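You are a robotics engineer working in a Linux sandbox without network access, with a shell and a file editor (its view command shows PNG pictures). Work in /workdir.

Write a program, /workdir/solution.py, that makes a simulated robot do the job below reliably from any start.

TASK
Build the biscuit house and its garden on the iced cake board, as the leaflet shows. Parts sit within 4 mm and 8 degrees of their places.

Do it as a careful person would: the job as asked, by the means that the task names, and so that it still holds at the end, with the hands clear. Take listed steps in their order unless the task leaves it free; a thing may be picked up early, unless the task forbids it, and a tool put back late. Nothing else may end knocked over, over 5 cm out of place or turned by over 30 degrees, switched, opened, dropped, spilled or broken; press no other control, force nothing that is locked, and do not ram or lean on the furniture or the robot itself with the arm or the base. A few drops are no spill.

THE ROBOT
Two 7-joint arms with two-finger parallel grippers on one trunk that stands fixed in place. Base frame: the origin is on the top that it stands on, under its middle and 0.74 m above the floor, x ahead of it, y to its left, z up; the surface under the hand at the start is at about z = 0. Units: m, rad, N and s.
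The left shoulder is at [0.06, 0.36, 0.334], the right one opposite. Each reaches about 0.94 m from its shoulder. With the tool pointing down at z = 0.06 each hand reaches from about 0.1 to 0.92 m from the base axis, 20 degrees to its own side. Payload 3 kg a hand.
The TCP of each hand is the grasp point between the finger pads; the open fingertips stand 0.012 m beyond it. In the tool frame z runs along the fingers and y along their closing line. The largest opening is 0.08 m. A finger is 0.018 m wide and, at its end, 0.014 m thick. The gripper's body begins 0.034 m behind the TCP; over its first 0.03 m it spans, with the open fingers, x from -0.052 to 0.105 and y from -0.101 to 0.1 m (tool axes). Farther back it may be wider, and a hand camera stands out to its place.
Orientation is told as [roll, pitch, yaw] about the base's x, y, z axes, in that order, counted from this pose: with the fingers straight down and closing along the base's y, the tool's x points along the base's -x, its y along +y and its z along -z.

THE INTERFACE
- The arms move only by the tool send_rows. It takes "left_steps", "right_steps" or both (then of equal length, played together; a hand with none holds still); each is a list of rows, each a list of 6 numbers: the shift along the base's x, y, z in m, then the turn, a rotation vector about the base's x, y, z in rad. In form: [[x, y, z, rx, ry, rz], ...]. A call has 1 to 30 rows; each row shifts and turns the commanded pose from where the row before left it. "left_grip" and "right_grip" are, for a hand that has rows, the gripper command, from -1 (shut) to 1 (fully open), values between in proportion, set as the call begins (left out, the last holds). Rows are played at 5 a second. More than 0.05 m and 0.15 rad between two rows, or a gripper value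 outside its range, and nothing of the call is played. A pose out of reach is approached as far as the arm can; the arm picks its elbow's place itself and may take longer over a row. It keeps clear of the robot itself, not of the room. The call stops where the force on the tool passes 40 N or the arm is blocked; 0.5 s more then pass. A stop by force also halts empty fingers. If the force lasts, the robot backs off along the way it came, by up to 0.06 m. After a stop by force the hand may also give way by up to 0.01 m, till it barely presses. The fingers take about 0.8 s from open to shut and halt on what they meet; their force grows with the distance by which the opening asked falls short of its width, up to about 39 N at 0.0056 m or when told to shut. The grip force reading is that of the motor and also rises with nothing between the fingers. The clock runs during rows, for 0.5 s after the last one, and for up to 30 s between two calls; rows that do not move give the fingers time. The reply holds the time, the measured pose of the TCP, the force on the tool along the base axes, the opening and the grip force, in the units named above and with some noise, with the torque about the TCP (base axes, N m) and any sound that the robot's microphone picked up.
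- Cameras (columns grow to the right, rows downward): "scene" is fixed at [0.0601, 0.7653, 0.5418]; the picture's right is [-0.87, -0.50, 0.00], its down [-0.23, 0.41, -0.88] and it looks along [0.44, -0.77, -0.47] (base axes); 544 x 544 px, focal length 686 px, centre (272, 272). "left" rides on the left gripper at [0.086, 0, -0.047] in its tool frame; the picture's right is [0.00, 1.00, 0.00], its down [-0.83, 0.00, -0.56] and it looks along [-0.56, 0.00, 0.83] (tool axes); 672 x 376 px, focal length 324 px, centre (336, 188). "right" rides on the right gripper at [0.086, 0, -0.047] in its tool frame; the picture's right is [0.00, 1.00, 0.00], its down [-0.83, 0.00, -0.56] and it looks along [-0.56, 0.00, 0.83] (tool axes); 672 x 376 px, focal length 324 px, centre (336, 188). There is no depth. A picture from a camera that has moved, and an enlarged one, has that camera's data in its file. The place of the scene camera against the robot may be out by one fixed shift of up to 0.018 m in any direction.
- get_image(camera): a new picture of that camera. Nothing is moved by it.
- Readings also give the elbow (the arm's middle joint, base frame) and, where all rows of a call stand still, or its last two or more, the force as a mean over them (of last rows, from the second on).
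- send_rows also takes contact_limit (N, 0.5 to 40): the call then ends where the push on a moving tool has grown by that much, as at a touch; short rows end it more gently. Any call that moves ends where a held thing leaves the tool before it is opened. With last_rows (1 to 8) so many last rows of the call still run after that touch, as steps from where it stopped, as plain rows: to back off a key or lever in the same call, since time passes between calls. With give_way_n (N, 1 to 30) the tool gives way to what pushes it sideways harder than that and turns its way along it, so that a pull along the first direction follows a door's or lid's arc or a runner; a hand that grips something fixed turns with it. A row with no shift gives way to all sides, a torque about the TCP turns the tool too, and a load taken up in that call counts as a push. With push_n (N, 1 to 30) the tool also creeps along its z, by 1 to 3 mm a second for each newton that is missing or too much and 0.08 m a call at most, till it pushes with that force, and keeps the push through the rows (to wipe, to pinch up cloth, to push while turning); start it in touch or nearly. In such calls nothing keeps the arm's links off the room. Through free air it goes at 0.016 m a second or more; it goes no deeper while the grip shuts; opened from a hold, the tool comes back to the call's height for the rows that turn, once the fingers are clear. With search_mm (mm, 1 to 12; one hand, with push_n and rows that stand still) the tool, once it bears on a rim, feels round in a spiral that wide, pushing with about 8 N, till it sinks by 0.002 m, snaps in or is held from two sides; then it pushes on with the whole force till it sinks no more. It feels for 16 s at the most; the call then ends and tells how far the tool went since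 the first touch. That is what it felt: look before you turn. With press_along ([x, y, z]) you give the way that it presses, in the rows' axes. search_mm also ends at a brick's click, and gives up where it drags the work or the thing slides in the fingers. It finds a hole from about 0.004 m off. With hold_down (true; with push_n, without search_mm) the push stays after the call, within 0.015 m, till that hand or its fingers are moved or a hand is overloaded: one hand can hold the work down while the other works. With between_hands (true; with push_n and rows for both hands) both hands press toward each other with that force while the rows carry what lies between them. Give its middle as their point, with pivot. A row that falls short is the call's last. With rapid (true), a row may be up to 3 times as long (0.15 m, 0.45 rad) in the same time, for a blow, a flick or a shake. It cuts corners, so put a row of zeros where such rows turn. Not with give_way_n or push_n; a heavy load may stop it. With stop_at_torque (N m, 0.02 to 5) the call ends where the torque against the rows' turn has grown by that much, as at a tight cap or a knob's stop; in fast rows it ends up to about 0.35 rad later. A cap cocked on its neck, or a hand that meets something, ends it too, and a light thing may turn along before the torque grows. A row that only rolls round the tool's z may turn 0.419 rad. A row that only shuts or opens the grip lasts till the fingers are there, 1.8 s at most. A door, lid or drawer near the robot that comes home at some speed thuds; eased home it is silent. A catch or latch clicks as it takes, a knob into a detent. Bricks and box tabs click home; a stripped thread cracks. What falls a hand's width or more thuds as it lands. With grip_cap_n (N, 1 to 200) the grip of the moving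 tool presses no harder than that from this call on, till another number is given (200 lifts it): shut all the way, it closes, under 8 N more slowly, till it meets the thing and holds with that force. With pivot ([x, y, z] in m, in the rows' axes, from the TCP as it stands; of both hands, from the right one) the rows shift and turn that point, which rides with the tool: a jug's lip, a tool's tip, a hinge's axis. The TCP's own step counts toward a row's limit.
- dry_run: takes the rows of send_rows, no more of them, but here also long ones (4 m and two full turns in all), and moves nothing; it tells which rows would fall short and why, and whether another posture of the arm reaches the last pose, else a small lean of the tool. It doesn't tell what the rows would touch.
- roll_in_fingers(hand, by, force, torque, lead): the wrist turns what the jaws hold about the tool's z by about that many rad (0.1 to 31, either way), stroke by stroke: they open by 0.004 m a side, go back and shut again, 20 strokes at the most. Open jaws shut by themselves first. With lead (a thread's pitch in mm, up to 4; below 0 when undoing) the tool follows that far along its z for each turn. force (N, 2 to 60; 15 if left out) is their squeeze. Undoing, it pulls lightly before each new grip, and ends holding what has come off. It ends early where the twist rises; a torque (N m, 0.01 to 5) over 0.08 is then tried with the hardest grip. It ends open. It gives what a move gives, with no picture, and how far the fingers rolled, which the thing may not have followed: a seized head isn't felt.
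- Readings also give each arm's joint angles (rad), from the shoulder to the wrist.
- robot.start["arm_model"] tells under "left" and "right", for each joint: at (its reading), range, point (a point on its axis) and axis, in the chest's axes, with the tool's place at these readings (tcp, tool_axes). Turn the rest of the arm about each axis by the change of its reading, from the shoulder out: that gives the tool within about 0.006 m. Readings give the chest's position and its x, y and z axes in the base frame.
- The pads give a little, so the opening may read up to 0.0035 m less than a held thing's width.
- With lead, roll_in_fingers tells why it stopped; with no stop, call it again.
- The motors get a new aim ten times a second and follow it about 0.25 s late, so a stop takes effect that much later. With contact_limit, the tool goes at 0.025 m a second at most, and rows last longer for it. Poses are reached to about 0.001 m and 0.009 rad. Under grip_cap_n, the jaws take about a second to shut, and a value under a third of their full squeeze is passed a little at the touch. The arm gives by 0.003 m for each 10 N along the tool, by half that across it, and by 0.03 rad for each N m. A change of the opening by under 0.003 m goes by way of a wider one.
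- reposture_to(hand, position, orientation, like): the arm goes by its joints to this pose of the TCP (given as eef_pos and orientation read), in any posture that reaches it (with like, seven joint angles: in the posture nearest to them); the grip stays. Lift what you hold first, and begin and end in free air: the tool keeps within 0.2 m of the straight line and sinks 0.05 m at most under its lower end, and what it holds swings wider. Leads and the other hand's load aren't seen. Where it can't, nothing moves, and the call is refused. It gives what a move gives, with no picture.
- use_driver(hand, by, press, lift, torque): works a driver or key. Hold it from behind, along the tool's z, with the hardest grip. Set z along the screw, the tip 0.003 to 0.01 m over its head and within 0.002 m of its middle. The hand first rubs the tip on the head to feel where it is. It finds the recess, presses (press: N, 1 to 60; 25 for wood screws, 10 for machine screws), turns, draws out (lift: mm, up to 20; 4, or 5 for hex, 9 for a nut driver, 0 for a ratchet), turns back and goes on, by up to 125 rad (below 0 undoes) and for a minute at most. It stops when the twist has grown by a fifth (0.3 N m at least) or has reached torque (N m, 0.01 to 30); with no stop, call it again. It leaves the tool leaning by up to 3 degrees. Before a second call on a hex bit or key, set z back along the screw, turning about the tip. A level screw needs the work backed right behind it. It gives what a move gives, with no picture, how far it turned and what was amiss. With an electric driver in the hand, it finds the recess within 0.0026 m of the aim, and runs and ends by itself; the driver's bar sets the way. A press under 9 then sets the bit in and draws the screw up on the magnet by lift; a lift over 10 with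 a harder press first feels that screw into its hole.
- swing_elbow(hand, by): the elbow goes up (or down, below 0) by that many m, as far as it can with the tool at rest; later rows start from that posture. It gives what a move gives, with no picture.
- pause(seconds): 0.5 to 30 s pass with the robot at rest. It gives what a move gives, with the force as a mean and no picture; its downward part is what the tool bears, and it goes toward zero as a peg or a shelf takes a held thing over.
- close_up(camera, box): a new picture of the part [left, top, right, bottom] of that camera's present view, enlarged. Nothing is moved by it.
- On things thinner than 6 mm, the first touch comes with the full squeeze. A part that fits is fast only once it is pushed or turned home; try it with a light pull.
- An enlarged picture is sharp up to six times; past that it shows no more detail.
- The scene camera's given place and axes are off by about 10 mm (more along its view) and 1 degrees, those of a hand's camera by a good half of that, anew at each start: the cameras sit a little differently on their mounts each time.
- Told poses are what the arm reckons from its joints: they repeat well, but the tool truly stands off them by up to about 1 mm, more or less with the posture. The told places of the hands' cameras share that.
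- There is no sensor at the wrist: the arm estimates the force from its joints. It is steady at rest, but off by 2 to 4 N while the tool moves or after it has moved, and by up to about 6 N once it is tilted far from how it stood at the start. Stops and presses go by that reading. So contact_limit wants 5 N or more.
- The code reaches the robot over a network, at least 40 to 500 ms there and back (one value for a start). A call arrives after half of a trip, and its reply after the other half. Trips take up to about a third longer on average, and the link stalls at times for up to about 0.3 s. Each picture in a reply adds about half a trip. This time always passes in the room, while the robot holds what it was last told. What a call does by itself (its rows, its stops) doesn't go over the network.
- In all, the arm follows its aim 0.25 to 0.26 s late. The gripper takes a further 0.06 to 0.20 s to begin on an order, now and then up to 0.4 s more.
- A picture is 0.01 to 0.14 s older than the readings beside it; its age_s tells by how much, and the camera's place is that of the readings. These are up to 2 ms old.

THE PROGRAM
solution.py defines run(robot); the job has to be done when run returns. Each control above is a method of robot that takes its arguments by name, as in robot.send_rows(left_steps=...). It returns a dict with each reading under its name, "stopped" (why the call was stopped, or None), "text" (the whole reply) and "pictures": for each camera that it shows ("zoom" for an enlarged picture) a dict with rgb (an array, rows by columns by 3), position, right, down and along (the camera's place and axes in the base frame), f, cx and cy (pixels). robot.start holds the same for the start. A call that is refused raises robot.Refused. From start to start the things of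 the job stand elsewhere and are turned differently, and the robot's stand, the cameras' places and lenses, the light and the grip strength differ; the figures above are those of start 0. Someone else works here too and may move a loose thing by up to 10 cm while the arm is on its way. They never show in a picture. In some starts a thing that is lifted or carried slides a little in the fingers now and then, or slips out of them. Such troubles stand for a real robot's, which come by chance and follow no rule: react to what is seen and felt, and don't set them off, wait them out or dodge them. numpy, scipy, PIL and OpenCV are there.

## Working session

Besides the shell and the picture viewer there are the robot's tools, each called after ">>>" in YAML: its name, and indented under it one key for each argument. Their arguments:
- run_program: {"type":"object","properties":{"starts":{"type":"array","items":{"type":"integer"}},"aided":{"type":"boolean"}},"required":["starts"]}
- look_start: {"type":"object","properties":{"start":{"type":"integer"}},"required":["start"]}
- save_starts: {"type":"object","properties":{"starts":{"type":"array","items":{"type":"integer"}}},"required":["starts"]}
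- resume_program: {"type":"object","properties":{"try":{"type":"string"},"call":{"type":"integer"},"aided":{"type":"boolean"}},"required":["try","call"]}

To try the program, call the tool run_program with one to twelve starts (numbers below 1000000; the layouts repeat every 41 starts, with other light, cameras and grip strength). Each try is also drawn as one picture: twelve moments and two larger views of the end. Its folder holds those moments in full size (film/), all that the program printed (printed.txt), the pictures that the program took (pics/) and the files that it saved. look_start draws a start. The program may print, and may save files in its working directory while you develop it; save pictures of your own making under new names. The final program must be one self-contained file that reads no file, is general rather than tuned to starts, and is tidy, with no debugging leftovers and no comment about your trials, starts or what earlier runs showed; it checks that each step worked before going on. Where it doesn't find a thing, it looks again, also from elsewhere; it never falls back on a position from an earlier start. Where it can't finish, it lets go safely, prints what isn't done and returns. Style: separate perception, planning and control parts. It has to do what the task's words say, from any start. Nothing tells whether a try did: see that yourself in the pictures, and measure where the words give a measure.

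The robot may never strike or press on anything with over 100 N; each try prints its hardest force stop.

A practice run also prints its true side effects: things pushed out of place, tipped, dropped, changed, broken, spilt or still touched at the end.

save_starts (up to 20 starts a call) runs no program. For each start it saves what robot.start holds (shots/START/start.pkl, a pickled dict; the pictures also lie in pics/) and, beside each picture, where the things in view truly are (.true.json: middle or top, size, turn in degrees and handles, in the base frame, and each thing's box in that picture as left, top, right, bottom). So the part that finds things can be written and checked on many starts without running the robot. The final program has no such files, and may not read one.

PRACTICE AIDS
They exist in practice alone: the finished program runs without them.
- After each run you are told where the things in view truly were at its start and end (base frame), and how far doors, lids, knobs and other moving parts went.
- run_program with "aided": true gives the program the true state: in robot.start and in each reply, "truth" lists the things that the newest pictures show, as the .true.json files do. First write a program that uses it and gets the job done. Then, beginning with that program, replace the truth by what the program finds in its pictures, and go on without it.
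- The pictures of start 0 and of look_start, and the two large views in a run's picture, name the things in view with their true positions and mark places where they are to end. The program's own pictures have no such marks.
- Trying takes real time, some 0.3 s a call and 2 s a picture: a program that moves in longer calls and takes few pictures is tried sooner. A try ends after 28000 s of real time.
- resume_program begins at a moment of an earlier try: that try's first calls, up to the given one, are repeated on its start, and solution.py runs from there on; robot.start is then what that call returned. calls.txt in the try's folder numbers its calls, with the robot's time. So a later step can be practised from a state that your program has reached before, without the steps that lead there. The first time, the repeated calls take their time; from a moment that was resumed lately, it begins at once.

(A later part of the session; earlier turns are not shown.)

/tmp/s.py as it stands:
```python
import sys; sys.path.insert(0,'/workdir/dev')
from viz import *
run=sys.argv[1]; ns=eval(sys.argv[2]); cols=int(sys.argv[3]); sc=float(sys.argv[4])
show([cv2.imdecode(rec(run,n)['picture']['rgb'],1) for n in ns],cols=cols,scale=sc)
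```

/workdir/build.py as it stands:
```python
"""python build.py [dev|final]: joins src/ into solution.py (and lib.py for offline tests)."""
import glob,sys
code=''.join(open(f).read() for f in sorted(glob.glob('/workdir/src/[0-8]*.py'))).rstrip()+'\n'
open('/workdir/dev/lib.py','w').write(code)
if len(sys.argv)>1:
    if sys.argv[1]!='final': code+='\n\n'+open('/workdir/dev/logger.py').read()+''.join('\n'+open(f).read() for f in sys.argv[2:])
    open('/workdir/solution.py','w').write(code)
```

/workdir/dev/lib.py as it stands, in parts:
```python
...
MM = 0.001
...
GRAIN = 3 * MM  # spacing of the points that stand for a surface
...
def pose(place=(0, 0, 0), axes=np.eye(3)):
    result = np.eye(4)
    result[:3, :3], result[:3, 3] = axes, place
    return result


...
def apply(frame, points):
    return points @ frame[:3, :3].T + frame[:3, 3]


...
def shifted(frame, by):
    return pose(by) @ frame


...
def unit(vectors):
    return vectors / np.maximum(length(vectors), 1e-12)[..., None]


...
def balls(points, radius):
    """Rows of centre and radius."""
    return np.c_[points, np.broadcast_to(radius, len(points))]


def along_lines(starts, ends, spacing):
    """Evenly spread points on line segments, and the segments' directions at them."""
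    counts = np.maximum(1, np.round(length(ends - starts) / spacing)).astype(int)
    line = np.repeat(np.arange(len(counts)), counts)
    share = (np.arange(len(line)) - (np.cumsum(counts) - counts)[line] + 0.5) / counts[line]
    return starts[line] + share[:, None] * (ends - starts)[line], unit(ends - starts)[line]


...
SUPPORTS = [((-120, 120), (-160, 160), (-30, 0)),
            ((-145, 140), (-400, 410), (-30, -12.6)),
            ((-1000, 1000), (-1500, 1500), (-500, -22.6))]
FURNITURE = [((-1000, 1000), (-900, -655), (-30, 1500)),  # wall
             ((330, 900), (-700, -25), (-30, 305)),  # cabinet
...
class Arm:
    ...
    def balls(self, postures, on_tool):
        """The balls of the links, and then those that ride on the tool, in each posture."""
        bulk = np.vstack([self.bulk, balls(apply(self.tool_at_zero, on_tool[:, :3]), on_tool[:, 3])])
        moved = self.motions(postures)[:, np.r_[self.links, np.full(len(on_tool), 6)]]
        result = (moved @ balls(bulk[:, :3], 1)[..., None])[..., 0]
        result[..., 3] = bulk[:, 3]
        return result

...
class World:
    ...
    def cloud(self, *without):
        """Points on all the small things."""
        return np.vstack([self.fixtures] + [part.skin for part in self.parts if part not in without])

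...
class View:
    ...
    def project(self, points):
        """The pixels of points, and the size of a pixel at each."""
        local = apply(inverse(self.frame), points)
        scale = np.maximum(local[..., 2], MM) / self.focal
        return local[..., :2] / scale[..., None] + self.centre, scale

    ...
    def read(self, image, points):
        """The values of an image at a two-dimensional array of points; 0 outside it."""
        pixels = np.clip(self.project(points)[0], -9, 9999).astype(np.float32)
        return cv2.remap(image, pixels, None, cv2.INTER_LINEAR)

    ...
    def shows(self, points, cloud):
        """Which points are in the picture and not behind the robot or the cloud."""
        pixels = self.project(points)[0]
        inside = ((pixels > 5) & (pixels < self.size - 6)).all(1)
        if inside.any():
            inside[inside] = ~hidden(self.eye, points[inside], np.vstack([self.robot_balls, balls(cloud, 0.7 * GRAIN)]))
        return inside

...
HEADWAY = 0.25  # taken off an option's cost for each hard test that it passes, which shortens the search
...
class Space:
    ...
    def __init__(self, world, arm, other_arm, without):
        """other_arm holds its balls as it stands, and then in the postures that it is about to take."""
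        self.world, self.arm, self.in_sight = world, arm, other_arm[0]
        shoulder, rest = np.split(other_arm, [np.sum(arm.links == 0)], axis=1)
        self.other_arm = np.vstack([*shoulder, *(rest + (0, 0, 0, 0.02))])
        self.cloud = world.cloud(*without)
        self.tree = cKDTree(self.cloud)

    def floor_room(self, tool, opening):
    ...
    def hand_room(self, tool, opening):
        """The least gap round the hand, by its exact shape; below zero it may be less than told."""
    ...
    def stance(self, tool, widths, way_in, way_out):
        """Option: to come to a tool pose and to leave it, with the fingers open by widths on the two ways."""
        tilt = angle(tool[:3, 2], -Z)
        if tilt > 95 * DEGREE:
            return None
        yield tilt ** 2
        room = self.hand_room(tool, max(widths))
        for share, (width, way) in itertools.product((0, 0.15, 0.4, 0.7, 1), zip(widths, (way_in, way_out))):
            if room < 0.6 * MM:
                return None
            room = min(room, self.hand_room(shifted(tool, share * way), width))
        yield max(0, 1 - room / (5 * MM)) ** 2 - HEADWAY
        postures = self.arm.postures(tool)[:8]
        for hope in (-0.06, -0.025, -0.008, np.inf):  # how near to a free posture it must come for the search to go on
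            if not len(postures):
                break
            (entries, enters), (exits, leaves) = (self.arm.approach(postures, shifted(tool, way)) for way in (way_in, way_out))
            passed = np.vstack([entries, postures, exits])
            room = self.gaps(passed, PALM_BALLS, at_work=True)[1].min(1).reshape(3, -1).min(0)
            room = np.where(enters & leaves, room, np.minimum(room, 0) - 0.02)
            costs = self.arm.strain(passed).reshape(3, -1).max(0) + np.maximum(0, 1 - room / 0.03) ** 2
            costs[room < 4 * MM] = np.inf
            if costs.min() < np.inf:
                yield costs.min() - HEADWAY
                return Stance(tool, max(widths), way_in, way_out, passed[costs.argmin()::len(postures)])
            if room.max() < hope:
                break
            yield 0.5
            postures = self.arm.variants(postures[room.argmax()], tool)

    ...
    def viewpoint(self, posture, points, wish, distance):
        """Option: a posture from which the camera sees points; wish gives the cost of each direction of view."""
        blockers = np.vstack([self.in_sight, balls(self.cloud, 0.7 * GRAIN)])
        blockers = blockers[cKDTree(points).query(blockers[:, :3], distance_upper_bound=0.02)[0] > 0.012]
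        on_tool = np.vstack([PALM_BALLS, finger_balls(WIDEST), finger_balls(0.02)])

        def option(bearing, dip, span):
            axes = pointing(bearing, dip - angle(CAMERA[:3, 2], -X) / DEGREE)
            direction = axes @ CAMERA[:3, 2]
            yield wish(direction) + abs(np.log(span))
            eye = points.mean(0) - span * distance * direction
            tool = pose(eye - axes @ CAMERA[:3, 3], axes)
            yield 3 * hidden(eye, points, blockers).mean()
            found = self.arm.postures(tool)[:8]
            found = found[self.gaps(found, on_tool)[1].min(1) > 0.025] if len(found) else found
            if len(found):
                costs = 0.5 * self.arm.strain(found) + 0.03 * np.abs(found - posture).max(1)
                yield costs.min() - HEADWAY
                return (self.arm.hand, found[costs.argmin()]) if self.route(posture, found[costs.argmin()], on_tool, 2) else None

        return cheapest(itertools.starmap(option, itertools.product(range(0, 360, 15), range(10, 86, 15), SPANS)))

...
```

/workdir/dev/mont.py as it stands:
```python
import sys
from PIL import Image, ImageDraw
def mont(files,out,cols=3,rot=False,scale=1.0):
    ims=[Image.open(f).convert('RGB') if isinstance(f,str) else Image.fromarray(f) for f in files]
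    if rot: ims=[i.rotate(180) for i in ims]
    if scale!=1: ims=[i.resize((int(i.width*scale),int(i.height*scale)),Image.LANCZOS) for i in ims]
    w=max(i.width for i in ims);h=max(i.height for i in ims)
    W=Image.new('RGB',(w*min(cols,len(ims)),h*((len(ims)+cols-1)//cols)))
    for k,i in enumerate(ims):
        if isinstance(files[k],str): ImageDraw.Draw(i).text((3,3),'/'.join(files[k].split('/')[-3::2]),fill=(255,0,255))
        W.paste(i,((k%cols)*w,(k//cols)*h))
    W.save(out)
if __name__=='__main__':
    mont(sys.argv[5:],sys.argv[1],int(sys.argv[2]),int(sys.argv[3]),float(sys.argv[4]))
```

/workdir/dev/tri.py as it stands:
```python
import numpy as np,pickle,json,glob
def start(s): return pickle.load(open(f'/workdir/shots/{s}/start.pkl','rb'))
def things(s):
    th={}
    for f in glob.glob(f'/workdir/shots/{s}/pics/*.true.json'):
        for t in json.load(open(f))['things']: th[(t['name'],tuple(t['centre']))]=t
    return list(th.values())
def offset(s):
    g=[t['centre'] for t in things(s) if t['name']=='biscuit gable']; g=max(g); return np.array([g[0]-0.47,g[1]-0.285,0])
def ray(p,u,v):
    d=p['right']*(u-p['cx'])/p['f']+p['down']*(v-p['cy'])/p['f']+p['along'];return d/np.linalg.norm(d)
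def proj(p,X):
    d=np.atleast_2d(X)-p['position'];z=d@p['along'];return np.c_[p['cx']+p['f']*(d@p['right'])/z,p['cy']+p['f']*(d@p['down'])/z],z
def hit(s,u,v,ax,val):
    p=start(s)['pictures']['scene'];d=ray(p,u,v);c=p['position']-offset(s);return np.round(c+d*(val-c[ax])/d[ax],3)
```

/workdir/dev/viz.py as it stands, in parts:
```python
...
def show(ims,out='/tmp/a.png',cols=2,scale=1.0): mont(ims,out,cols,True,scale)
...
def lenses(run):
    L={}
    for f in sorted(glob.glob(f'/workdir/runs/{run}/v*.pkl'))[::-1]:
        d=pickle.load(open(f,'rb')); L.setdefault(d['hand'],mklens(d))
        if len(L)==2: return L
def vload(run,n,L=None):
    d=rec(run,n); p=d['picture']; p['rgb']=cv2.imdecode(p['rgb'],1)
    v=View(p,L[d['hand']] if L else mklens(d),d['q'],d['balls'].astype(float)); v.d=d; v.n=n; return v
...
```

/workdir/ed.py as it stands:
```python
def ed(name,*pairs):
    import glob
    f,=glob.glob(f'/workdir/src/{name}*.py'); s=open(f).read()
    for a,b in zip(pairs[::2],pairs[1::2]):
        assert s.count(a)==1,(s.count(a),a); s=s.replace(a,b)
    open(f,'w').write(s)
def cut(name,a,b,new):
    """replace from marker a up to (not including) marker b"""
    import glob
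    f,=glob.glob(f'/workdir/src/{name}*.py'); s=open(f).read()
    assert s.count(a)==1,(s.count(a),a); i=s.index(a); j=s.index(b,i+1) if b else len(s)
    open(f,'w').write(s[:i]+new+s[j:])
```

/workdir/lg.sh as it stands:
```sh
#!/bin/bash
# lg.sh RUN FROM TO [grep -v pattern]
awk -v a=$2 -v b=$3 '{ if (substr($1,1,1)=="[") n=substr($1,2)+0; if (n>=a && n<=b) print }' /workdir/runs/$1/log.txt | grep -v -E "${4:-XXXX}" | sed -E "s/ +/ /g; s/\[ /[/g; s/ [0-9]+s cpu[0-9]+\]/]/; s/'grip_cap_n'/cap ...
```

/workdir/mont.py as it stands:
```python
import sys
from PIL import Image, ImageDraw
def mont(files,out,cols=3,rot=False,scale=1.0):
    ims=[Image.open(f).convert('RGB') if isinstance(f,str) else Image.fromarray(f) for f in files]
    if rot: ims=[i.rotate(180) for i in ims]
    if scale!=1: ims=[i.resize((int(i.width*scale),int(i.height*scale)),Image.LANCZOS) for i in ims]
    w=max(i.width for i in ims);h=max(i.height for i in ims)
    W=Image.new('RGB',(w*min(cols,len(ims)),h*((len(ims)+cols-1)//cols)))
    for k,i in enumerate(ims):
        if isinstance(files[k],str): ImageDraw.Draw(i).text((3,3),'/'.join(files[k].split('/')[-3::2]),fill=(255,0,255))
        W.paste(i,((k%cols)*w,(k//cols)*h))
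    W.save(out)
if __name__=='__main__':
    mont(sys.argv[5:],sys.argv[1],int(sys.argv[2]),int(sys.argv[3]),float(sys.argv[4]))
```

```bash
cd /workdir && ./lg.sh 019_start1 405 421 "repost|view" 190; echo ...; ./lg.sh 019_start1 452 565 "repost|view" 190
```

```text
[405] rows right 4 [0. 0. 0. 0. 0. 0.] {cap: 15, 'right_grip': -0.15} -> [0.3156, -0.3341, 0.5233] [0.019, -0.19, -0.003] F [-1.8, 0.3, -2.4] w 0.0336 0.1 
[405] >> come_to right [507. -391. 18.5] [0. -15. -17.] goal [509.5 -391.7 -0.2] [0. -0. -1.9]
[412] rows right 6 [6.3 -2.3 -25.8 -2.5 -1.8 1.7] -> [0.498, -0.3886, 0.0553] [0.0, -0.263, -0.293] F [0.3, -0.6, -1.4] w 0.0336 0.0 
[413] rows right 22 [9.1 -2.4 -37.1 0.8 2.4 -2.8] {lim: 7} -> [0.5061, -0.3908, 0.0178] [0.0, -0.263, -0.293] F [-0.8, -2.5, -2.3] w 0.0336 0.2 
[414] rows right 9 [0. 0. 0. 0. 0. 0.] {cap: 5, 'right_grip': -1.0} -> [0.5056, -0.3929, 0.0178] [-0.002, -0.263, -0.297] F [-0.9, -8.8, -1.3] w 0.0285 3.2 
[415] rows right 4 [0. 0. 0. 0. 0. 0.] {cap: 15, 'right_grip': -0.15} -> [0.5056, -0.3931, 0.0179] [-0.002, -0.263, -0.295] F [0.0, -1.5, -1.1] w 0.0346 0.0 
[416] rows right 13 [-16.1 4.9 62.8 0. 0. 0. ] -> [0.4902, -0.3854, 0.08] [-0.002, -0.263, -0.295] F [0.5, -0.5, -2.0] w 0.0346 0.1 
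[421] fit_resting orange gumdrop [509.1 -393.4 -0.1] [0. 0. 32.5] sup 0.91 n 93 rough 0.29 doubt 0.59
[421] !! take the fingers did not get round it
[421] !! advance the fingers did not get round it
[421] >> advance orange gumdrop 3
...
[452] fit_resting purple gumdrop [269.8 -83.5 22.3] [0. 0. 2.6] sup 1.00 n 53 rough 0.26 doubt 0.68
[452] >> advance orange gumdrop 2
[460] fit_resting yellow gumdrop [179.3 -377.4 -0.4] [0. 0. 31.] sup 1.00 n 104 rough 0.20 doubt 0.57
[460] >> take left [179.3 -377.4 -0.4] [-0. 0. -6.9] grip [5. -1. 18.] tool [0. -30. 172.] q [1.1 1.2 0.4 1. 0.1 1.2 -2.1]
[461] rows left 4 [0. 0. 0. 0. 0. 0.] {cap: 15, 'left_grip': 1.0} -> [0.1811, -0.2048, 0.1377] [0.003, -0.536, -1.569] F [0.4, -0.7, -1.6] w 0.08 0.2 
[461] >> come_to left [191. -354.4 17.6] [0. -30. 172.] goal [185.7 -353.7 -0.4] [-0. 0. 0.1]
[466] rows left 5 [-11.4 1.8 -21.7 -2.9 0.6 7.4] -> [0.2116, -0.3571, 0.0527] [0.0, -0.522, 3.007] F [0.9, -0.2, -0.5] w 0.08 0.1 
[467] rows left 22 [-19. 2.7 -34.6 -0.8 2.3 -1.5] {lim: 7} -> [0.1928, -0.355, 0.0172] [0.0, -0.522, 3.007] F [1.4, 0.4, -1.1] w 0.08 0.0 
[468] rows left 9 [0. 0. 0. 0. 0. 0.] {cap: 5, 'left_grip': -1.0} -> [0.1929, -0.3547, 0.0169] [0.0, -0.532, 3.007] F [1.3, 0.7, -0.8] w 0.0166 3.9 
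[469] rows left 9 [-0.3 0.3 41.2 -2.1 -7.7 -1.4] -> [0.1925, -0.3546, 0.0586] [0.0, -0.522, 3.008] F [1.2, 0.4, -1.2] w 0.0166 4.1 
[469] >> come_to left [280.1 -196. 26.6] [0. -30. 180.] goal [274.5 -195.8 9.9] [-0.1 -0.4 8.1]
[474] track yellow gumdrop [115, 116] [270. -196.6 59.8] [-0.3 -0.6 8.1] sup 0.97 n 56 rough 0.15 doubt 0.79 moved [-3.1 0.2 -0.7] [0. -0.3 0.1]
[475] rows left 8 [4.5 0.8 -37.9 2.1 3.4 0. ] -> [0.2852, -0.1955, 0.0402] [-0.007, -0.525, -3.137] F [1.1, 0.1, 0.0] w 0.0166 3.7 
[476] rows left 7 [-0.5 0.2 -12.5 -7.3 3.3 1.3] {lim: 7} -> [0.2842, -0.1953, 0.0272] [0.004, -0.527, 3.142] F [1.6, -0.7, 0.3] w 0.0166 3.5 
[477] rows left 4 [0. 0. 0. 0. 0. 0.] {cap: 15, 'left_grip': -0.38} -> [0.2843, -0.1953, 0.0273] [0.004, -0.527, 3.142] F [1.3, -0.8, 0.1] w 0.025 0.0 
[478] rows left 15 [35. 0. 60.6 0. 0. 0. ] -> [0.319, -0.1955, 0.0875] [0.003, -0.526, -3.142] F [1.0, 0.5, -0.3] w 0.025 0.1 
[480] fit_resting yellow gumdrop [274.3 -196. 9.7] [0. -0. 16.8] sup 1.00 n 98 rough 0.18 doubt 0.53
[480] >> advance orange gumdrop 2
[487] fit_resting orange gumdrop [508.8 -393.4 -0.4] [-0. 0. 9.7] sup 0.83 n 87 rough 0.35 doubt 0.58
[489] fit_resting orange gumdrop [508.9 -393.4 -0.4] [-0. -0. 12.] sup 0.88 n 137 rough 0.27 doubt 0.45
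[489] >> take right [508.9 -393.4 -0.4] [-0. -0. -1.9] grip [-3. 0. 19.] tool [-0. -15. -17.] q [0.1 0.5 -0.1 2.6 0.2 -0.2 0.1]
[490] rows right 4 [0. 0. 0. 0. 0. 0.] {cap: 15, 'right_grip': -0.15} -> [0.3158, -0.3343, 0.5235] [0.022, -0.19, 0.002] F [-0.5, -1.0, -1.1] w 0.0346 0.0 
[490] >> come_to right [506.4 -392.7 18.2] [-0. -15. -17.] goal [508.9 -393.4 -0.4] [-0. -0. -1.9]
[497] rows right 6 [6.4 -2.2 -25.6 -4.1 0.7 0.2] -> [0.4966, -0.3901, 0.0553] [-0.002, -0.26, -0.295] F [-0.4, -0.3, -1.8] w 0.0346 0.1 
[498] rows right 22 [9.9 -2.6 -37.3 1.5 -1. -0.3] {lim: 7} -> [0.5055, -0.3928, 0.0177] [-0.002, -0.26, -0.295] F [0.2, -1.4, -0.8] w 0.0346 0.1 
[499] rows right 9 [0. 0. 0. 0. 0. 0.] {cap: 5, 'right_grip': -1.0} -> [0.5053, -0.395, 0.0177] [-0.007, -0.262, -0.293] F [-0.9, -8.0, -0.9] w 0.0214 3.3 
[500] !! take it slipped out of the fingers
[500] !! advance it slipped out of the fingers
[500] >> advance orange gumdrop 2
[500] >> seek 
[509] fit_resting orange gumdrop [509.7 -394.5 -0.1] [0. 0. -6.8] sup 0.98 n 177 rough 0.16 doubt 0.41
[509] search orange gumdrop [509.7 -394.5 -0.1] [0. 0. -6.8] sup 0.98 n 177 rough 0.16 doubt 0.41
[514] fit_resting yellow gumdrop [274.2 -195.1 9.5] [-0. 0. -6.8] sup 1.00 n 101 rough 0.19 doubt 0.54
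[514] >> take left [274.2 -195.1 9.5] [-0. 0. 8.1] grip [3. 0. 19.] tool [0. 15. -127.] q [1.2 0.7 0.1 1.9 -0.4 0.8 -0.7]
[515] rows left 4 [0. 0. 0. 0. 0. 0.] {cap: 15, 'left_grip': -0.15} -> [0.316, 0.3347, 0.5227] [-0.023, -0.194, 0.001] F [0.5, -0.2, -0.4] w 0.0339 0.0 
[515] >> come_to left [272.6 -197.2 28.1] [0. 15. -127.] goal [274.2 -195.1 9.5] [-0. 0. 8.1]
[521] rows left 6 [5.7 5.6 -24.6 -6.5 -0.1 3.8] -> [0.2685, -0.2054, 0.0666] [0.002, 0.255, -2.213] F [2.3, 0.8, 0.0] w 0.0339 0.1 
[522] rows left 22 [5.5 8.7 -38. 5. -1.6 2.4] {lim: 7} -> [0.276, -0.1966, 0.0288] [0.0, 0.257, -2.204] F [0.9, 0.2, 0.5] w 0.0339 0.0 
[523] rows left 9 [0. 0. 0. 0. 0. 0.] {cap: 5, 'left_grip': -1.0} -> [0.2753, -0.1963, 0.0287] [0.0, 0.255, -2.204] F [0.8, 0.4, 0.0] w 0.017 4.3 
[524] rows left 8 [-1.3 -0.4 39.9 3.8 -3.3 -7. ] -> [0.2736, -0.1959, 0.069] [-0.002, 0.263, -2.213] F [-0.1, 0.6, -2.4] w 0.017 4.7 
[524] >> come_to left [319.3 -47.5 41.1] [-0. 15. -120.] goal [319.3 -45.8 22.4] [0. 0. 15.]
[531] track yellow gumdrop [130, 131] [319.2 -45.9 72.9] [-0.1 -0.4 14.7] sup 1.00 n 51 rough 0.11 doubt 0.82 moved [0.7 -0. -0.2] [-0.1 -0.3 -0. ]
[532] rows left 8 [0.3 0.1 -38.5 -0.5 7.2 0. ] -> [0.3201, -0.0473, 0.054] [-0.007, 0.253, -2.089] F [1.9, -0.8, -0.9] w 0.017 4.1 
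[533] rows left 7 [-0.3 0.3 -12.3 -0.7 -1.7 0. ] {lim: 7} -> [0.3194, -0.0468, 0.0428] [-0.007, 0.253, -2.089] F [0.0, -0.1, 0.5] w 0.0173 5.0 TOUCH row 7
[534] rows left 4 [0. 0. 0. 0. 0. 0.] {cap: 15, 'left_grip': -0.38} -> [0.3194, -0.0478, 0.0427] [-0.007, 0.253, -2.089] F [0.1, -0.8, -0.8] w 0.0253 0.0 
[535] rows left 15 [-8.8 -15.5 67.7 0. 0. 0. ] -> [0.3104, -0.0619, 0.1102] [-0.007, 0.253, -2.089] F [0.9, -0.7, -1.2] w 0.0253 0.1 
[537] fit_resting yellow gumdrop [319.5 -46.2 24. ] [-16.2 -2.8 6.5] sup 1.00 n 65 rough 0.14 doubt 1.38
[537] >> advance orange gumdrop 2
[546] fit_resting orange gumdrop [509.1 -395.1 -0.3] [0. -0. -8.4] sup 0.85 n 90 rough 0.33 doubt 0.57
[548] fit_resting orange gumdrop [508.8 -395. -0.3] [0. 0. 2.9] sup 0.90 n 138 rough 0.28 doubt 0.45
[548] >> take right [508.8 -395. -0.3] [0. 0. -6.8] grip [3. 0. 19.] tool [-0. 15. 158.] q [0.2 0.5 -0.2 2.6 0.1 -0.2 -2.8]
[549] rows right 4 [0. 0. 0. 0. 0. 0.] {cap: 15, 'right_grip': -0.15} -> [0.3153, -0.3342, 0.5231] [0.021, -0.19, 0.0] F [-1.4, -1.1, -0.6] w 0.0342 0.1 
[549] >> come_to right [506.4 -394. 18.4] [-0. 15. 158.] goal [508.8 -395. -0.3] [0. 0. -6.8]
[557] rows right 6 [6.7 -2.6 -25. -1.4 -2.1 0. ] -> [0.4971, -0.3905, 0.0563] [0.0, 0.265, 2.758] F [-0.1, -0.6, -0.4] w 0.0342 0.1 
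[558] rows right 22 [9.4 -3.6 -38.1 1.2 4.5 2. ] {lim: 7} -> [0.5058, -0.3944, 0.0183] [0.002, 0.26, 2.764] F [-0.3, -2.1, -1.8] w 0.0342 0.0 
[559] rows right 9 [0. 0. 0. 0. 0. 0.] {cap: 5, 'right_grip': -1.0} -> [0.5053, -0.3964, 0.0186] [0.005, 0.258, 2.761] F [-0.4, -7.9, -1.0] w 0.0176 4.7 
[560] rows right 8 [1.2 2.2 39.5 3.1 -3.8 0.3] -> [0.5071, -0.3924, 0.0577] [0.002, 0.26, 2.765] F [0.1, -0.5, -1.6] w 0.017 3.9 
[560] >> come_to right [269.6 -132. 41.5] [0. 15. 45.] goal [269.4 -135.8 22.4] [0. 0. -120.]
[565] track orange gumdrop [138, 139] [266.5 -135.8 73.2] [-1.3 -0.1 -120.2] sup 0.98 n 60 rough 0.23 doubt 0.82 moved [1.6 -2.3 -0.6] [-1.4 -0.2 -0.3]
```

```bash
cd /workdir && ./lg.sh 019_start37 221 246 "XX" 170; python /tmp/s.py 019_start37 "[64,65,66,68]" 2 1
```

```text
[221] view 62 right f 1085 eye [0.356 0.102 0.666] along [0.08 -0.03 -1. ]
[221] track roof [61, 62] [390. 112.3 77.8] [49.2 -0.1 0.4] sup 0.98 n 388 rough 0.10 doubt 0.76 moved [-0.8 -0.8 -0.3] [-0.8 0.3 0.3]
[221] >> advance roof 1
[221] >> take left [333.5 285.2 9.7] [-0.3 0. 90. ] grip [63. 0. 37.] tool [-0. 45. 90.] q [-0.1 0.2 -0.1 2.8 1.2 0.8 0.1]
[222] rows left 4 [0. 0. 0. 0. 0. 0.] {cap: 15, 'left_grip': -0.45} -> [0.3896, 0.013, 0.1614] [-0.883, -0.007, -3.135] F [-0.5, -0.3, -0.4] w 0.0218 0.0 
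[222] >> come_to left [333.3 348.3 46.8] [-0. 45. 90.] goal [333.5 285.2 9.7] [-0.3 0. 90. ]
[223] repost right [0.36 -0.38 0.08 1.76 0.22 1.79 0.64] dq 0.01 [1.6 -0.9 -0.5] w 0.0371 
[224] repost right [0.1 -1.05 0. 2.45 0. 1.55 0.1 ] dq 0.00 [0.5 -0.4 -0.5] w 0.0371 
[225] repost left [1.01 0.24 0.16 2.07 -0.33 1.69 -1.84] dq 0.02 [1. 0.3 1.4] w 0.0218 
[226] repost left [0.31 0.09 -0.11 2.36 0.12 1.44 -0.72] dq 0.08 [0.7 1.3 1. ] w 0.0218 
[227] repost left [-0.38 -0.06 -0.4 2.66 0.56 1.2 0.41] dq 0.04 [0. 1.2 0.6] w 0.0218 
[228] repost left [-0.22 0.04 -0.24 2.84 0.93 0.93 0.29] dq 0.04 [0.7 1.3 0.3] w 0.0218 
[229] view 63 left f 418 eye [0.335 0.363 0.193] along [-0. -0.19 -0.98]
[230] rows left 6 [-0.5 -19.7 -18.6 0.4 -2.4 4.2] -> [0.3322, 0.3741, 0.0739] [-0.016, 0.785, 1.564] F [-1.0, 0.4, -1.2] w 0.0218 0.0 
[231] rows left 22 [0.6 -26.6 -27.5 -1.5 6.8 -5. ] {lim: 7} -> [0.3321, 0.3481, 0.0456] [-0.003, 0.787, 1.572] F [-0.7, -1.1, -1.1] w 0.0218 0.0 
[232] rows left 9 [0. 0. 0. 0. 0. 0.] {cap: 15, 'left_grip': -1.0} -> [0.332, 0.3481, 0.0455] [-0.003, 0.787, 1.572] F [-0.4, -1.3, -0.8] w 0.0058 12.4 
[233] rows left 13 [0.4 -0.6 60.9 0.4 -2.3 -3.7] -> [0.3321, 0.348, 0.1067] [-0.002, 0.785, 1.564] F [-0.5, -1.2, -1.3] w 0.0058 12.5 
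[233] >> come_to left [326.9 25.3 102.5] [59. 27. -142.] goal [390.7 -2. 78.6] [50. 0. 179.9]
[234] !! come_to it slipped out of the fingers
[234] !! advance it slipped out of the fingers
[234] >> advance roof 1
[234] >> seek 
[235] repost left [-0.1 -0.73 -0.05 2.96 0.13 1.12 0.58] dq 0.00 [0.4 0.2 0.9] w 0.0 
[236] view 64 left f 324 eye [0.258 0.316 0.308] along [0.23 0.24 -0.94]
[237] repost left [0.1 -0.4 -0.21 2.79 -0.12 0.76 -3.15] dq 0.03 [0. 0.9 0.5] w 0.0 
[238] view 65 left f 324 eye [0.512 0.399 0.27 ] along [-0.57 -0.01 -0.82]
[239] repost left [-0.22 -0.57 -0.2 2.92 -0.13 0.79 -2.12] dq 0.01 [-0.1 0.8 0.3] w 0.0 
[240] view 66 left f 324 eye [0.376 0.57 0.27 ] along [-0.14 -0.55 -0.82]
[241] repost left [-0.08 -0.72 -0.03 2.94 -0.12 1.16 -0.31] dq 0.01 [0.5 0.4 0.4] w 0.0 
[242] view 67 left f 324 eye [0.227 0.421 0.307] along [0.33 -0.07 -0.94]
[242] fit_resting roof [343.6 363.5 17.9] [89.2 10.4 87.3] sup 0.91 n 936 rough 0.22 doubt 0.49
[242] search roof [343.6 363.5 17.9] [89.2 10.4 87.3] sup 0.91 n 936 rough 0.22 doubt 0.49
[242] >> review 
[243] repost left [0. -0.31 -0.18 2.92 -0.08 0.53 -1.93] dq 0.05 [0.9 0.9 0.8] w 0.0 
[244] view 68 left f 486 eye [0.413 0.5 0.208] along [-0.14 -0.55 -0.83]
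[245] repost left [0.09 0.16 0.27 2.48 -0.45 1. -3.48] dq 0.01 [0.4 0.8 0.4] w 0.0 
[246] view 69 left f 850 eye [0.489 0.18 0.113] along [-0.46 0.78 -0.43]
[246] fit_resting roof [343.9 363.7 18.7] [89.6 10.4 87.5] sup 0.96 n 424 rough 0.11 doubt 0.60
[246] !! advance no roof can be brought to its place
[246] >> advance roof 1
```

View /tmp/a.png

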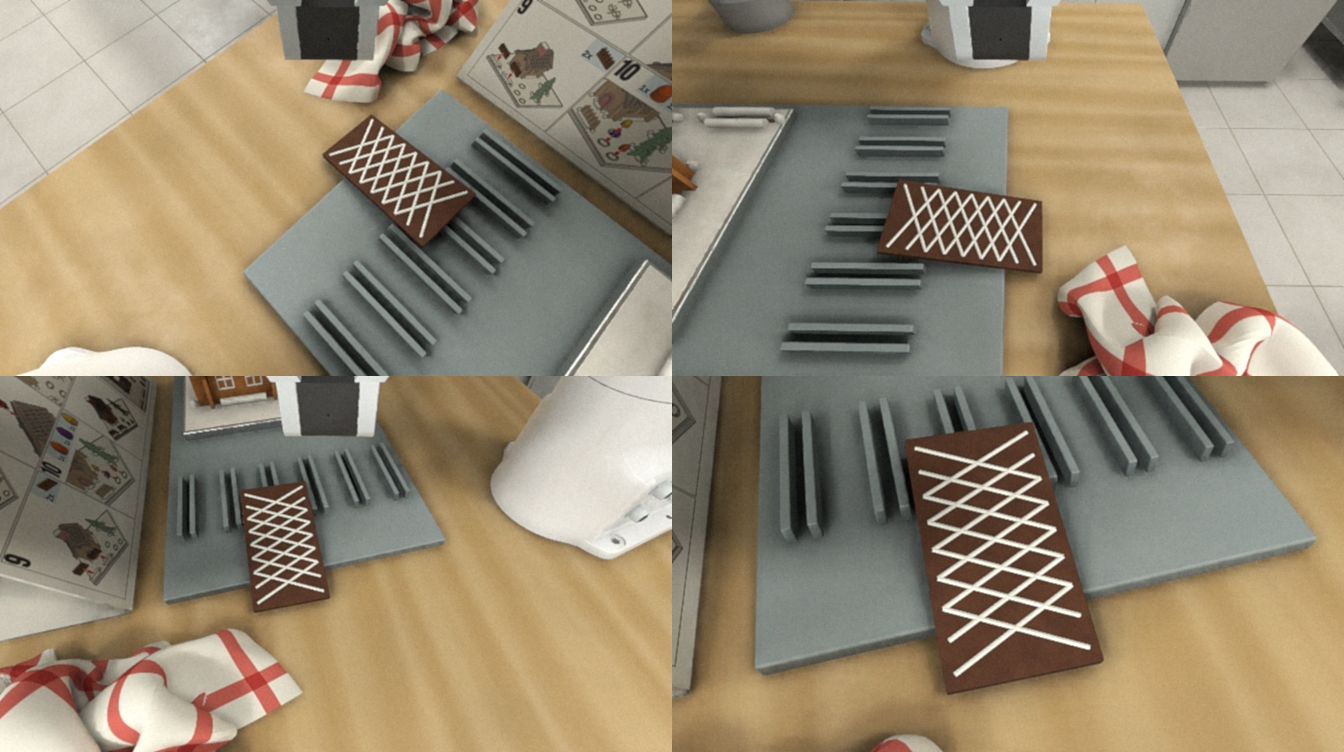

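```bash
cd /workdir && ls runs/019_start37 | grep -v pkl; sed -n '246,251p' runs/019_start37/calls.txt | cut -c1-400; cat dev/viz.py; ./lg.sh 019_start32 150 200 "repost|view" 180
```

```text
calls.txt
film
film.png
log.txt
pics
printed.txt
solution.py
246 459.5 s send_rows
247 462.9 s send_rows
248 466.0 s send_rows
249 468.2 s reposture_to
250 470.1 s reposture_to
251 470.1 s get_image
import numpy as np, cv2, sys
sys.path.insert(0,'/workdir'); sys.path.insert(0,'/workdir/dev')
from lib import *
from mont import mont
def draw(view, items, cloud=np.zeros((0,3)), k=2, reach=1.2e-3):
    im=cv2.resize(np.clip(view.rgb*1.25,0,255).astype('u1'),None,fx=k,fy=k,interpolation=cv2.INTER_CUBIC)
    for it in items:
        kind,frame=it[:2]
        p,o,d,f,t=borders(view,kind,frame,reach,it[2] if len(it)>2 else cloud)
        if not len(p): continue
        for u,ff,dd,tt in zip((view.project(p)[0]+.5)*k-.5,f,d,t):
            c=(0,255,255) if ff and abs(dd)<reach else (255,0,255) if tt else (0,0,255)
            cv2.circle(im,tuple(int(round(x)) for x in u),1,c,-1)
    return im
def show(ims,out='/tmp/a.png',cols=2,scale=1.0): mont(ims,out,cols,True,scale)
def fmt(T): return '%s %s'%((T[:3,3]*1e3).round(1),Rotation.from_matrix(T[:3,:3]).as_euler('xyz',degrees=True).round(1))
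def ff(f): return 'None' if f is None else '%s sup %.2f n %d rough %.2f doubt %.2f'%(fmt(f.pose),f.support,f.count,f.roughness,f.doubt*1e3)
import pickle,glob
KINDS={k.name:k for k,_ in PLACES}
def rec(run,n): return pickle.load(open(f'/workdir/runs/{run}/v{n:03d}.pkl','rb'))
import tri,functools
@functools.lru_cache
def start0():
    s=tri.start(0); s.pop('pictures'); return s
def mklens(d):
    a=Arm(start0(),d['hand']); a.offsets=d.get('offsets',np.zeros(7)); return Lens(a,d['mount'],d['gains'])
def lenses(run):
    L={}
    for f in sorted(glob.glob(f'/workdir/runs/{run}/v*.pkl'))[::-1]:
        d=pickle.load(open(f,'rb')); L.setdefault(d['hand'],mklens(d))
        if len(L)==2: return L
def vload(run,n,L=None):
    d=rec(run,n); p=d['picture']; p['rgb']=cv2.imdecode(p['rgb'],1)
    v=View(p,L[d['hand']] if L else mklens(d),d['q'],d['balls'].astype(float)); v.d=d; v.n=n; return v
def truths(run,ns):
    T={}
    for n in ns:
        for t in rec(run,n)['truth'] or []: T[t['name'],tuple(t['centre'])]=t
    return list(T.values())
[155] rows right 6 [-12.7 -0.2 -22.6 -0.3 2.7 2.6] -> [0.3271, -0.2393, 0.0727] [-0.008, 0.511, -0.014] F [-0.5, 1.4, -0.7] w 0.0464 0.1 
[156] rows right 22 [-18.5 -0.2 -34.1 -0.3 2.8 2.6] {lim: 7} -> [0.3101, -0.2396, 0.0373] [-0.009, 0.517, -0.007] F [0.7, -0.7, 0.6] w 0.0464 0.0 
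[157] rows right 9 [0. 0. 0. 0. 0. 0.] {cap: 15, 'right_grip': -1.0} -> [0.3102, -0.2396, 0.0374] [-0.009, 0.517, -0.007] F [0.2, -0.1, 0.8] w 0.0292 14.9 
[158] rows right 13 [-2.3 0.6 61.1 0.7 -3.2 -5. ] -> [0.3076, -0.24, 0.0978] [-0.009, 0.517, -0.007] F [-2.1, 0.5, -0.1] w 0.0292 14.1 
[158] >> come_to right [321.7 55.6 50.5] [-0. 30. -180.] goal [326.3 55.5 22.5] [0. 0. -90.]
[164] track door [48, 49] [325.6 55.6 78.9] [0. -0.1 -91.6] sup 0.91 n 51 rough 0.26 doubt 1.11 moved [0.1 0.5 0.1] [0.2 -0.2 -1.6]
[165] rows right 8 [0.7 -0.3 -39.4 1.7 0.2 27.9] -> [0.3222, 0.0555, 0.0675] [0.0, 0.523, -3.107] F [-1.0, 1.0, -0.1] w 0.0292 14.9 
[166] rows right 10 [0. -0.1 -17. 3.6 -1. -4. ] {lim: 7} -> [0.3221, 0.0556, 0.0581] [0.0, 0.523, -3.107] F [-1.0, 0.9, 0.5] w 0.0292 15.4 TOUCH row 8
[167] rows right 5 [0.1 -0.2 -7.6 3.7 -1.1 -4. ] {lim: 7} -> [0.3218, 0.0555, 0.058] [-0.01, 0.532, -3.121] F [-1.5, 0.1, 0.3] w 0.0292 15.1 TOUCH row 3
[168] rows right 10 [0.4 -0.1 48.5 -5.2 7.7 5. ] -> [0.3222, 0.0553, 0.1059] [0.0, 0.524, -3.107] F [-0.7, -0.2, -2.1] w 0.0292 15.7 
[168] !! advance it met something on the way down
[168] >> advance door 1
[168] >> come_to right [321.3 55.4 50.5] [-0. 30. -178.] goal [326.3 55.5 22.5] [0. 0. -90.]
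[173] track door [50, 51] [325.5 55.8 78.9] [-0.1 -0.1 -89.7] sup 1.00 n 23 rough 0.07 doubt 1.25 moved [-0.2 0.2 0.2] [-0.2 0.1 0.1]
[174] rows right 8 [0.7 -0.3 -39.4 1.1 -2.4 -5.4] -> [0.3225, 0.0554, 0.0668] [-0.009, 0.524, -3.117] F [-1.8, -0.1, -0.7] w 0.0292 14.7 
[175] rows right 10 [-0.5 -0. -16.5 -6.6 -2.9 0.2] {lim: 7} -> [0.3213, 0.0554, 0.0573] [0.002, 0.524, -3.112] F [-2.6, 1.0, 1.4] w 0.0292 14.7 TOUCH row 9
[176] rows right 4 [0.7 -0. -7. 3. -2.6 0.7] {lim: 7} -> [0.3212, 0.0555, 0.0571] [0.002, 0.532, -3.112] F [-1.2, -0.2, -0.3] w 0.0292 15.1 TOUCH row 3
[177] rows right 10 [0.8 -0.1 49.2 2.8 5.3 0.7] -> [0.3224, 0.0552, 0.1054] [0.0, 0.524, -3.114] F [-0.9, 2.4, -1.2] w 0.0292 15.3 
[177] !! advance it met something on the way down
[177] >> advance door 1
[177] >> come_to right [321. 55.4 50.3] [-0. 30. -178.] goal [326.3 55.5 22.5] [0. 0. -90.]
[182] track door [52, 53] [325.7 55.4 78.7] [-0.3 -0. -90. ] sup 1.00 n 22 rough 0.09 doubt 1.30 moved [-0. -0.1 -0. ] [-0.2 0. 0.1]
[183] rows right 8 [0.5 0.1 -39.3 0.3 -5.8 0.6] -> [0.3217, 0.0557, 0.067] [0.0, 0.532, -3.114] F [-1.7, -0.3, -1.5] w 0.0292 14.9 
[184] rows right 10 [0.3 -0.4 -16.7 0.2 1.9 0.7] {lim: 7} -> [0.3211, 0.0553, 0.05] [0.0, 0.532, -3.114] F [-1.3, 1.2, 2.2] w 0.0292 14.5 
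[185] rows right 4 [0. 0. 0. 0. 0. 0.] {cap: 15, 'right_grip': -0.08} -> [0.3223, 0.0554, 0.0502] [0.0, 0.532, -3.114] F [-0.5, 1.2, 0.6] w 0.0371 0.0 
[186] rows right 14 [-35.1 -1.2 60.6 0. 0. 0. ] -> [0.2868, 0.0536, 0.1102] [0.0, 0.532, -3.114] F [-1.0, 1.3, -1.9] w 0.0371 0.1 
[188] track door [54, 55] [326.4 56. 22.4] [-0. -0. -89.4] sup 0.93 n 26 rough 0.26 doubt 1.34 moved [-0.5 0.1 -0. ] [-0. -0. 0.6]
[188] >> advance roof 2
[188] >> take left [378.7 285.7 9.1] [-0.2 -0.1 90.2] grip [0. 0. 61.] tool [0. 0. -90.] q [0.3 0.1 -0. 2.9 0. 0.1 -1.3]
[189] rows left 4 [0. 0. 0. 0. 0. 0.] {cap: 15, 'left_grip': -0.45} -> [0.3779, 0.2489, 0.1803] [0.0, -0.799, -1.831] F [-0.6, 0.8, 3.4] w 0.0216 0.0 
[189] >> come_to left [378.5 285.6 70.1] [0. 0. -90.] goal [378.7 285.7 9.1] [-0.2 -0.1 90.2]
[196] rows left 6 [-1. -0.4 -26.1 -3.2 -3. 1. ] -> [0.3771, 0.285, 0.1094] [0.007, 0.004, -1.567] F [0.5, -0.3, 3.2] w 0.0216 0.1 
[197] rows left 22 [0.9 0.1 -39.3 -2.9 3.9 1.1] {lim: 7} -> [0.3767, 0.2849, 0.0699] [0.007, -0.005, -1.567] F [0.3, 0.4, 1.4] w 0.0216 0.0 
[198] rows left 9 [0. 0. 0. 0. 0. 0.] {cap: 15, 'left_grip': -1.0} -> [0.377, 0.2849, 0.0699] [-0.002, -0.007, -1.569] F [0.3, 0.9, -0.4] w 0.0058 15.6 
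[199] rows left 13 [0.8 0.2 60.3 8.6 -5.2 3.3] -> [0.3782, 0.2847, 0.1294] [0.005, 0.0, -1.562] F [1.7, 2.1, 0.3] w 0.0058 15.6 
[199] >> come_to left [390.6 65.7 116.6] [50. -0. -0.] goal [390.3 112.8 78.3] [-50. 0. -180.]
```

```bash
cd /workdir && cat > /tmp/t3.py <<'E'
import sys; sys.path.insert(0,'/workdir/dev')
from viz import *
# rectified patches at the tray's 4 corners (top face height), best views
ims=[]
for run in ('019_start3','019_start37'):
    L=lenses(run); N=len(glob.glob(f'/workdir/runs/{run}/v*.pkl')); V=[vload(run,n,L) for n in list(range(12,30))+list(range(N-32,N-8))]
    B=pose((0.355,-0.005,0.0226))
    for c in ((-145,-400),(140,-400),(140,410),(-145,410)):
        P=apply(B,np.array([[*c,-12.6]])*MM)
        vs=[v for v in V if v.shows(P+np.array([[0,0,0],[.012,.012,0],[-.012,-.012,0]]),np.zeros((0,3))).all()]
        v=min(vs,key=lambda v:v.project(P)[1][0]/abs(unit(P[0]-v.eye)[2]))
        g=P+np.insert(np.mgrid[-20:20:320j,-20:20:320j].transpose(2,1,0)*MM,2,0,2)
        im=np.clip(v.read(v.rgb,g)*1.4,0,255).astype('u1'); im[160,::4]=255; im[::4,160]=255; ims.append(im)
show(ims,cols=4)
E
python /tmp/t3.py
```

```text
(no output)
```

View /tmp/a.png

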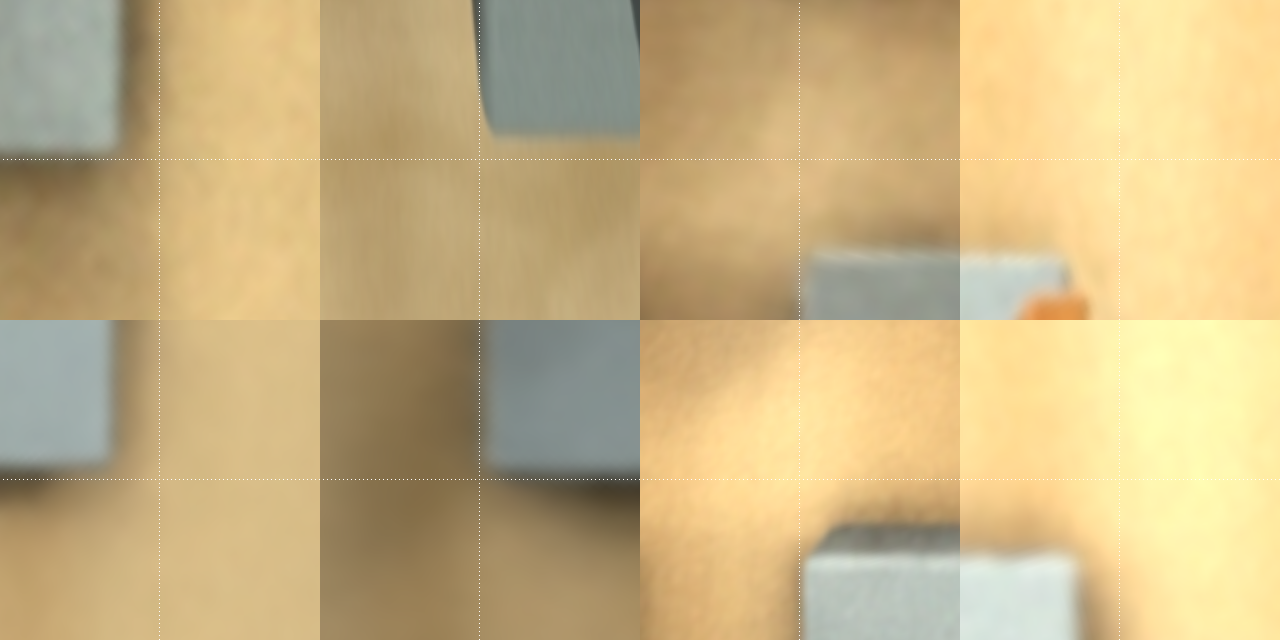

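```bash
cd /workdir && cat > /tmp/e.py <<'E'
from ed import *
ed('10','((-145, 140), (-400, 410), (-30, -12.6))','((-141, 141), (-401, 401), (-30, -12.6))',
'''FURNITURE = [''','''RIMS = np.vstack([along_lines(corners, np.roll(corners, 1, 0), GRAIN)[0] for (x0, x1), (y0, y1), (_, z) in SUPPORTS[:2]
                  for corners in [np.array([(x0, y0, z), (x1, y0, z), (x1, y1, z), (x0, y1, z)]) * MM]])
FURNITURE = [''')
ed('40','''        self.cloud = world.cloud(*without)
        self.tree = cKDTree(self.cloud)
''','''        self.tree = cKDTree(world.cloud(*without))
        self.cloud = np.vstack([self.tree.data, apply(world.board, RIMS)])
''','''        for share, (width, way) in itertools.product((0, 0.15, 0.4, 0.7, 1), zip(widths, (way_in, way_out))):
            if room < 0.6 * MM:
                return None
            room = min(room, self.hand_room(shifted(tool, share * way), width))
        yield max(0, 1 - room / (5 * MM)) ** 2 - HEADWAY
''','''        for passed, width in [(tool, width) for width in np.linspace(max(widths), min(widths), 4)] + on_the_way:
            room = min(room, self.hand_room(passed, width))
            if room < 0.6 * MM:
                return None
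        yield 2 * max(0, 1 - room / (4.5 * MM)) ** 2 - HEADWAY
''','''        room = self.hand_room(tool, max(widths))
''','''        room, on_the_way = 1, [(shifted(tool, share * way), width) for share in (0.15, 0.4, 0.7, 1)
                               for width, way in zip(widths, (way_in, way_out))]
''','''balls(self.cloud, 0.7 * GRAIN)])
        blockers =''','''balls(self.tree.data, 0.7 * GRAIN)])
        blockers =''')
E
python - < /tmp/e.py && python build.py && python build.py dev && (python dev/plans.py $(seq 0 20) > /tmp/pl1.txt 2>&1 & python dev/plans.py $(seq 21 40) > /tmp/pl2.txt 2>&1; wait); cat /tmp/pl1.txt /tmp/pl2.txt | cut -c1-170
```

```text
Still running in the background as job /tmp/bash_jobs.1000/3f7f620cf128 (pid 6269).
```

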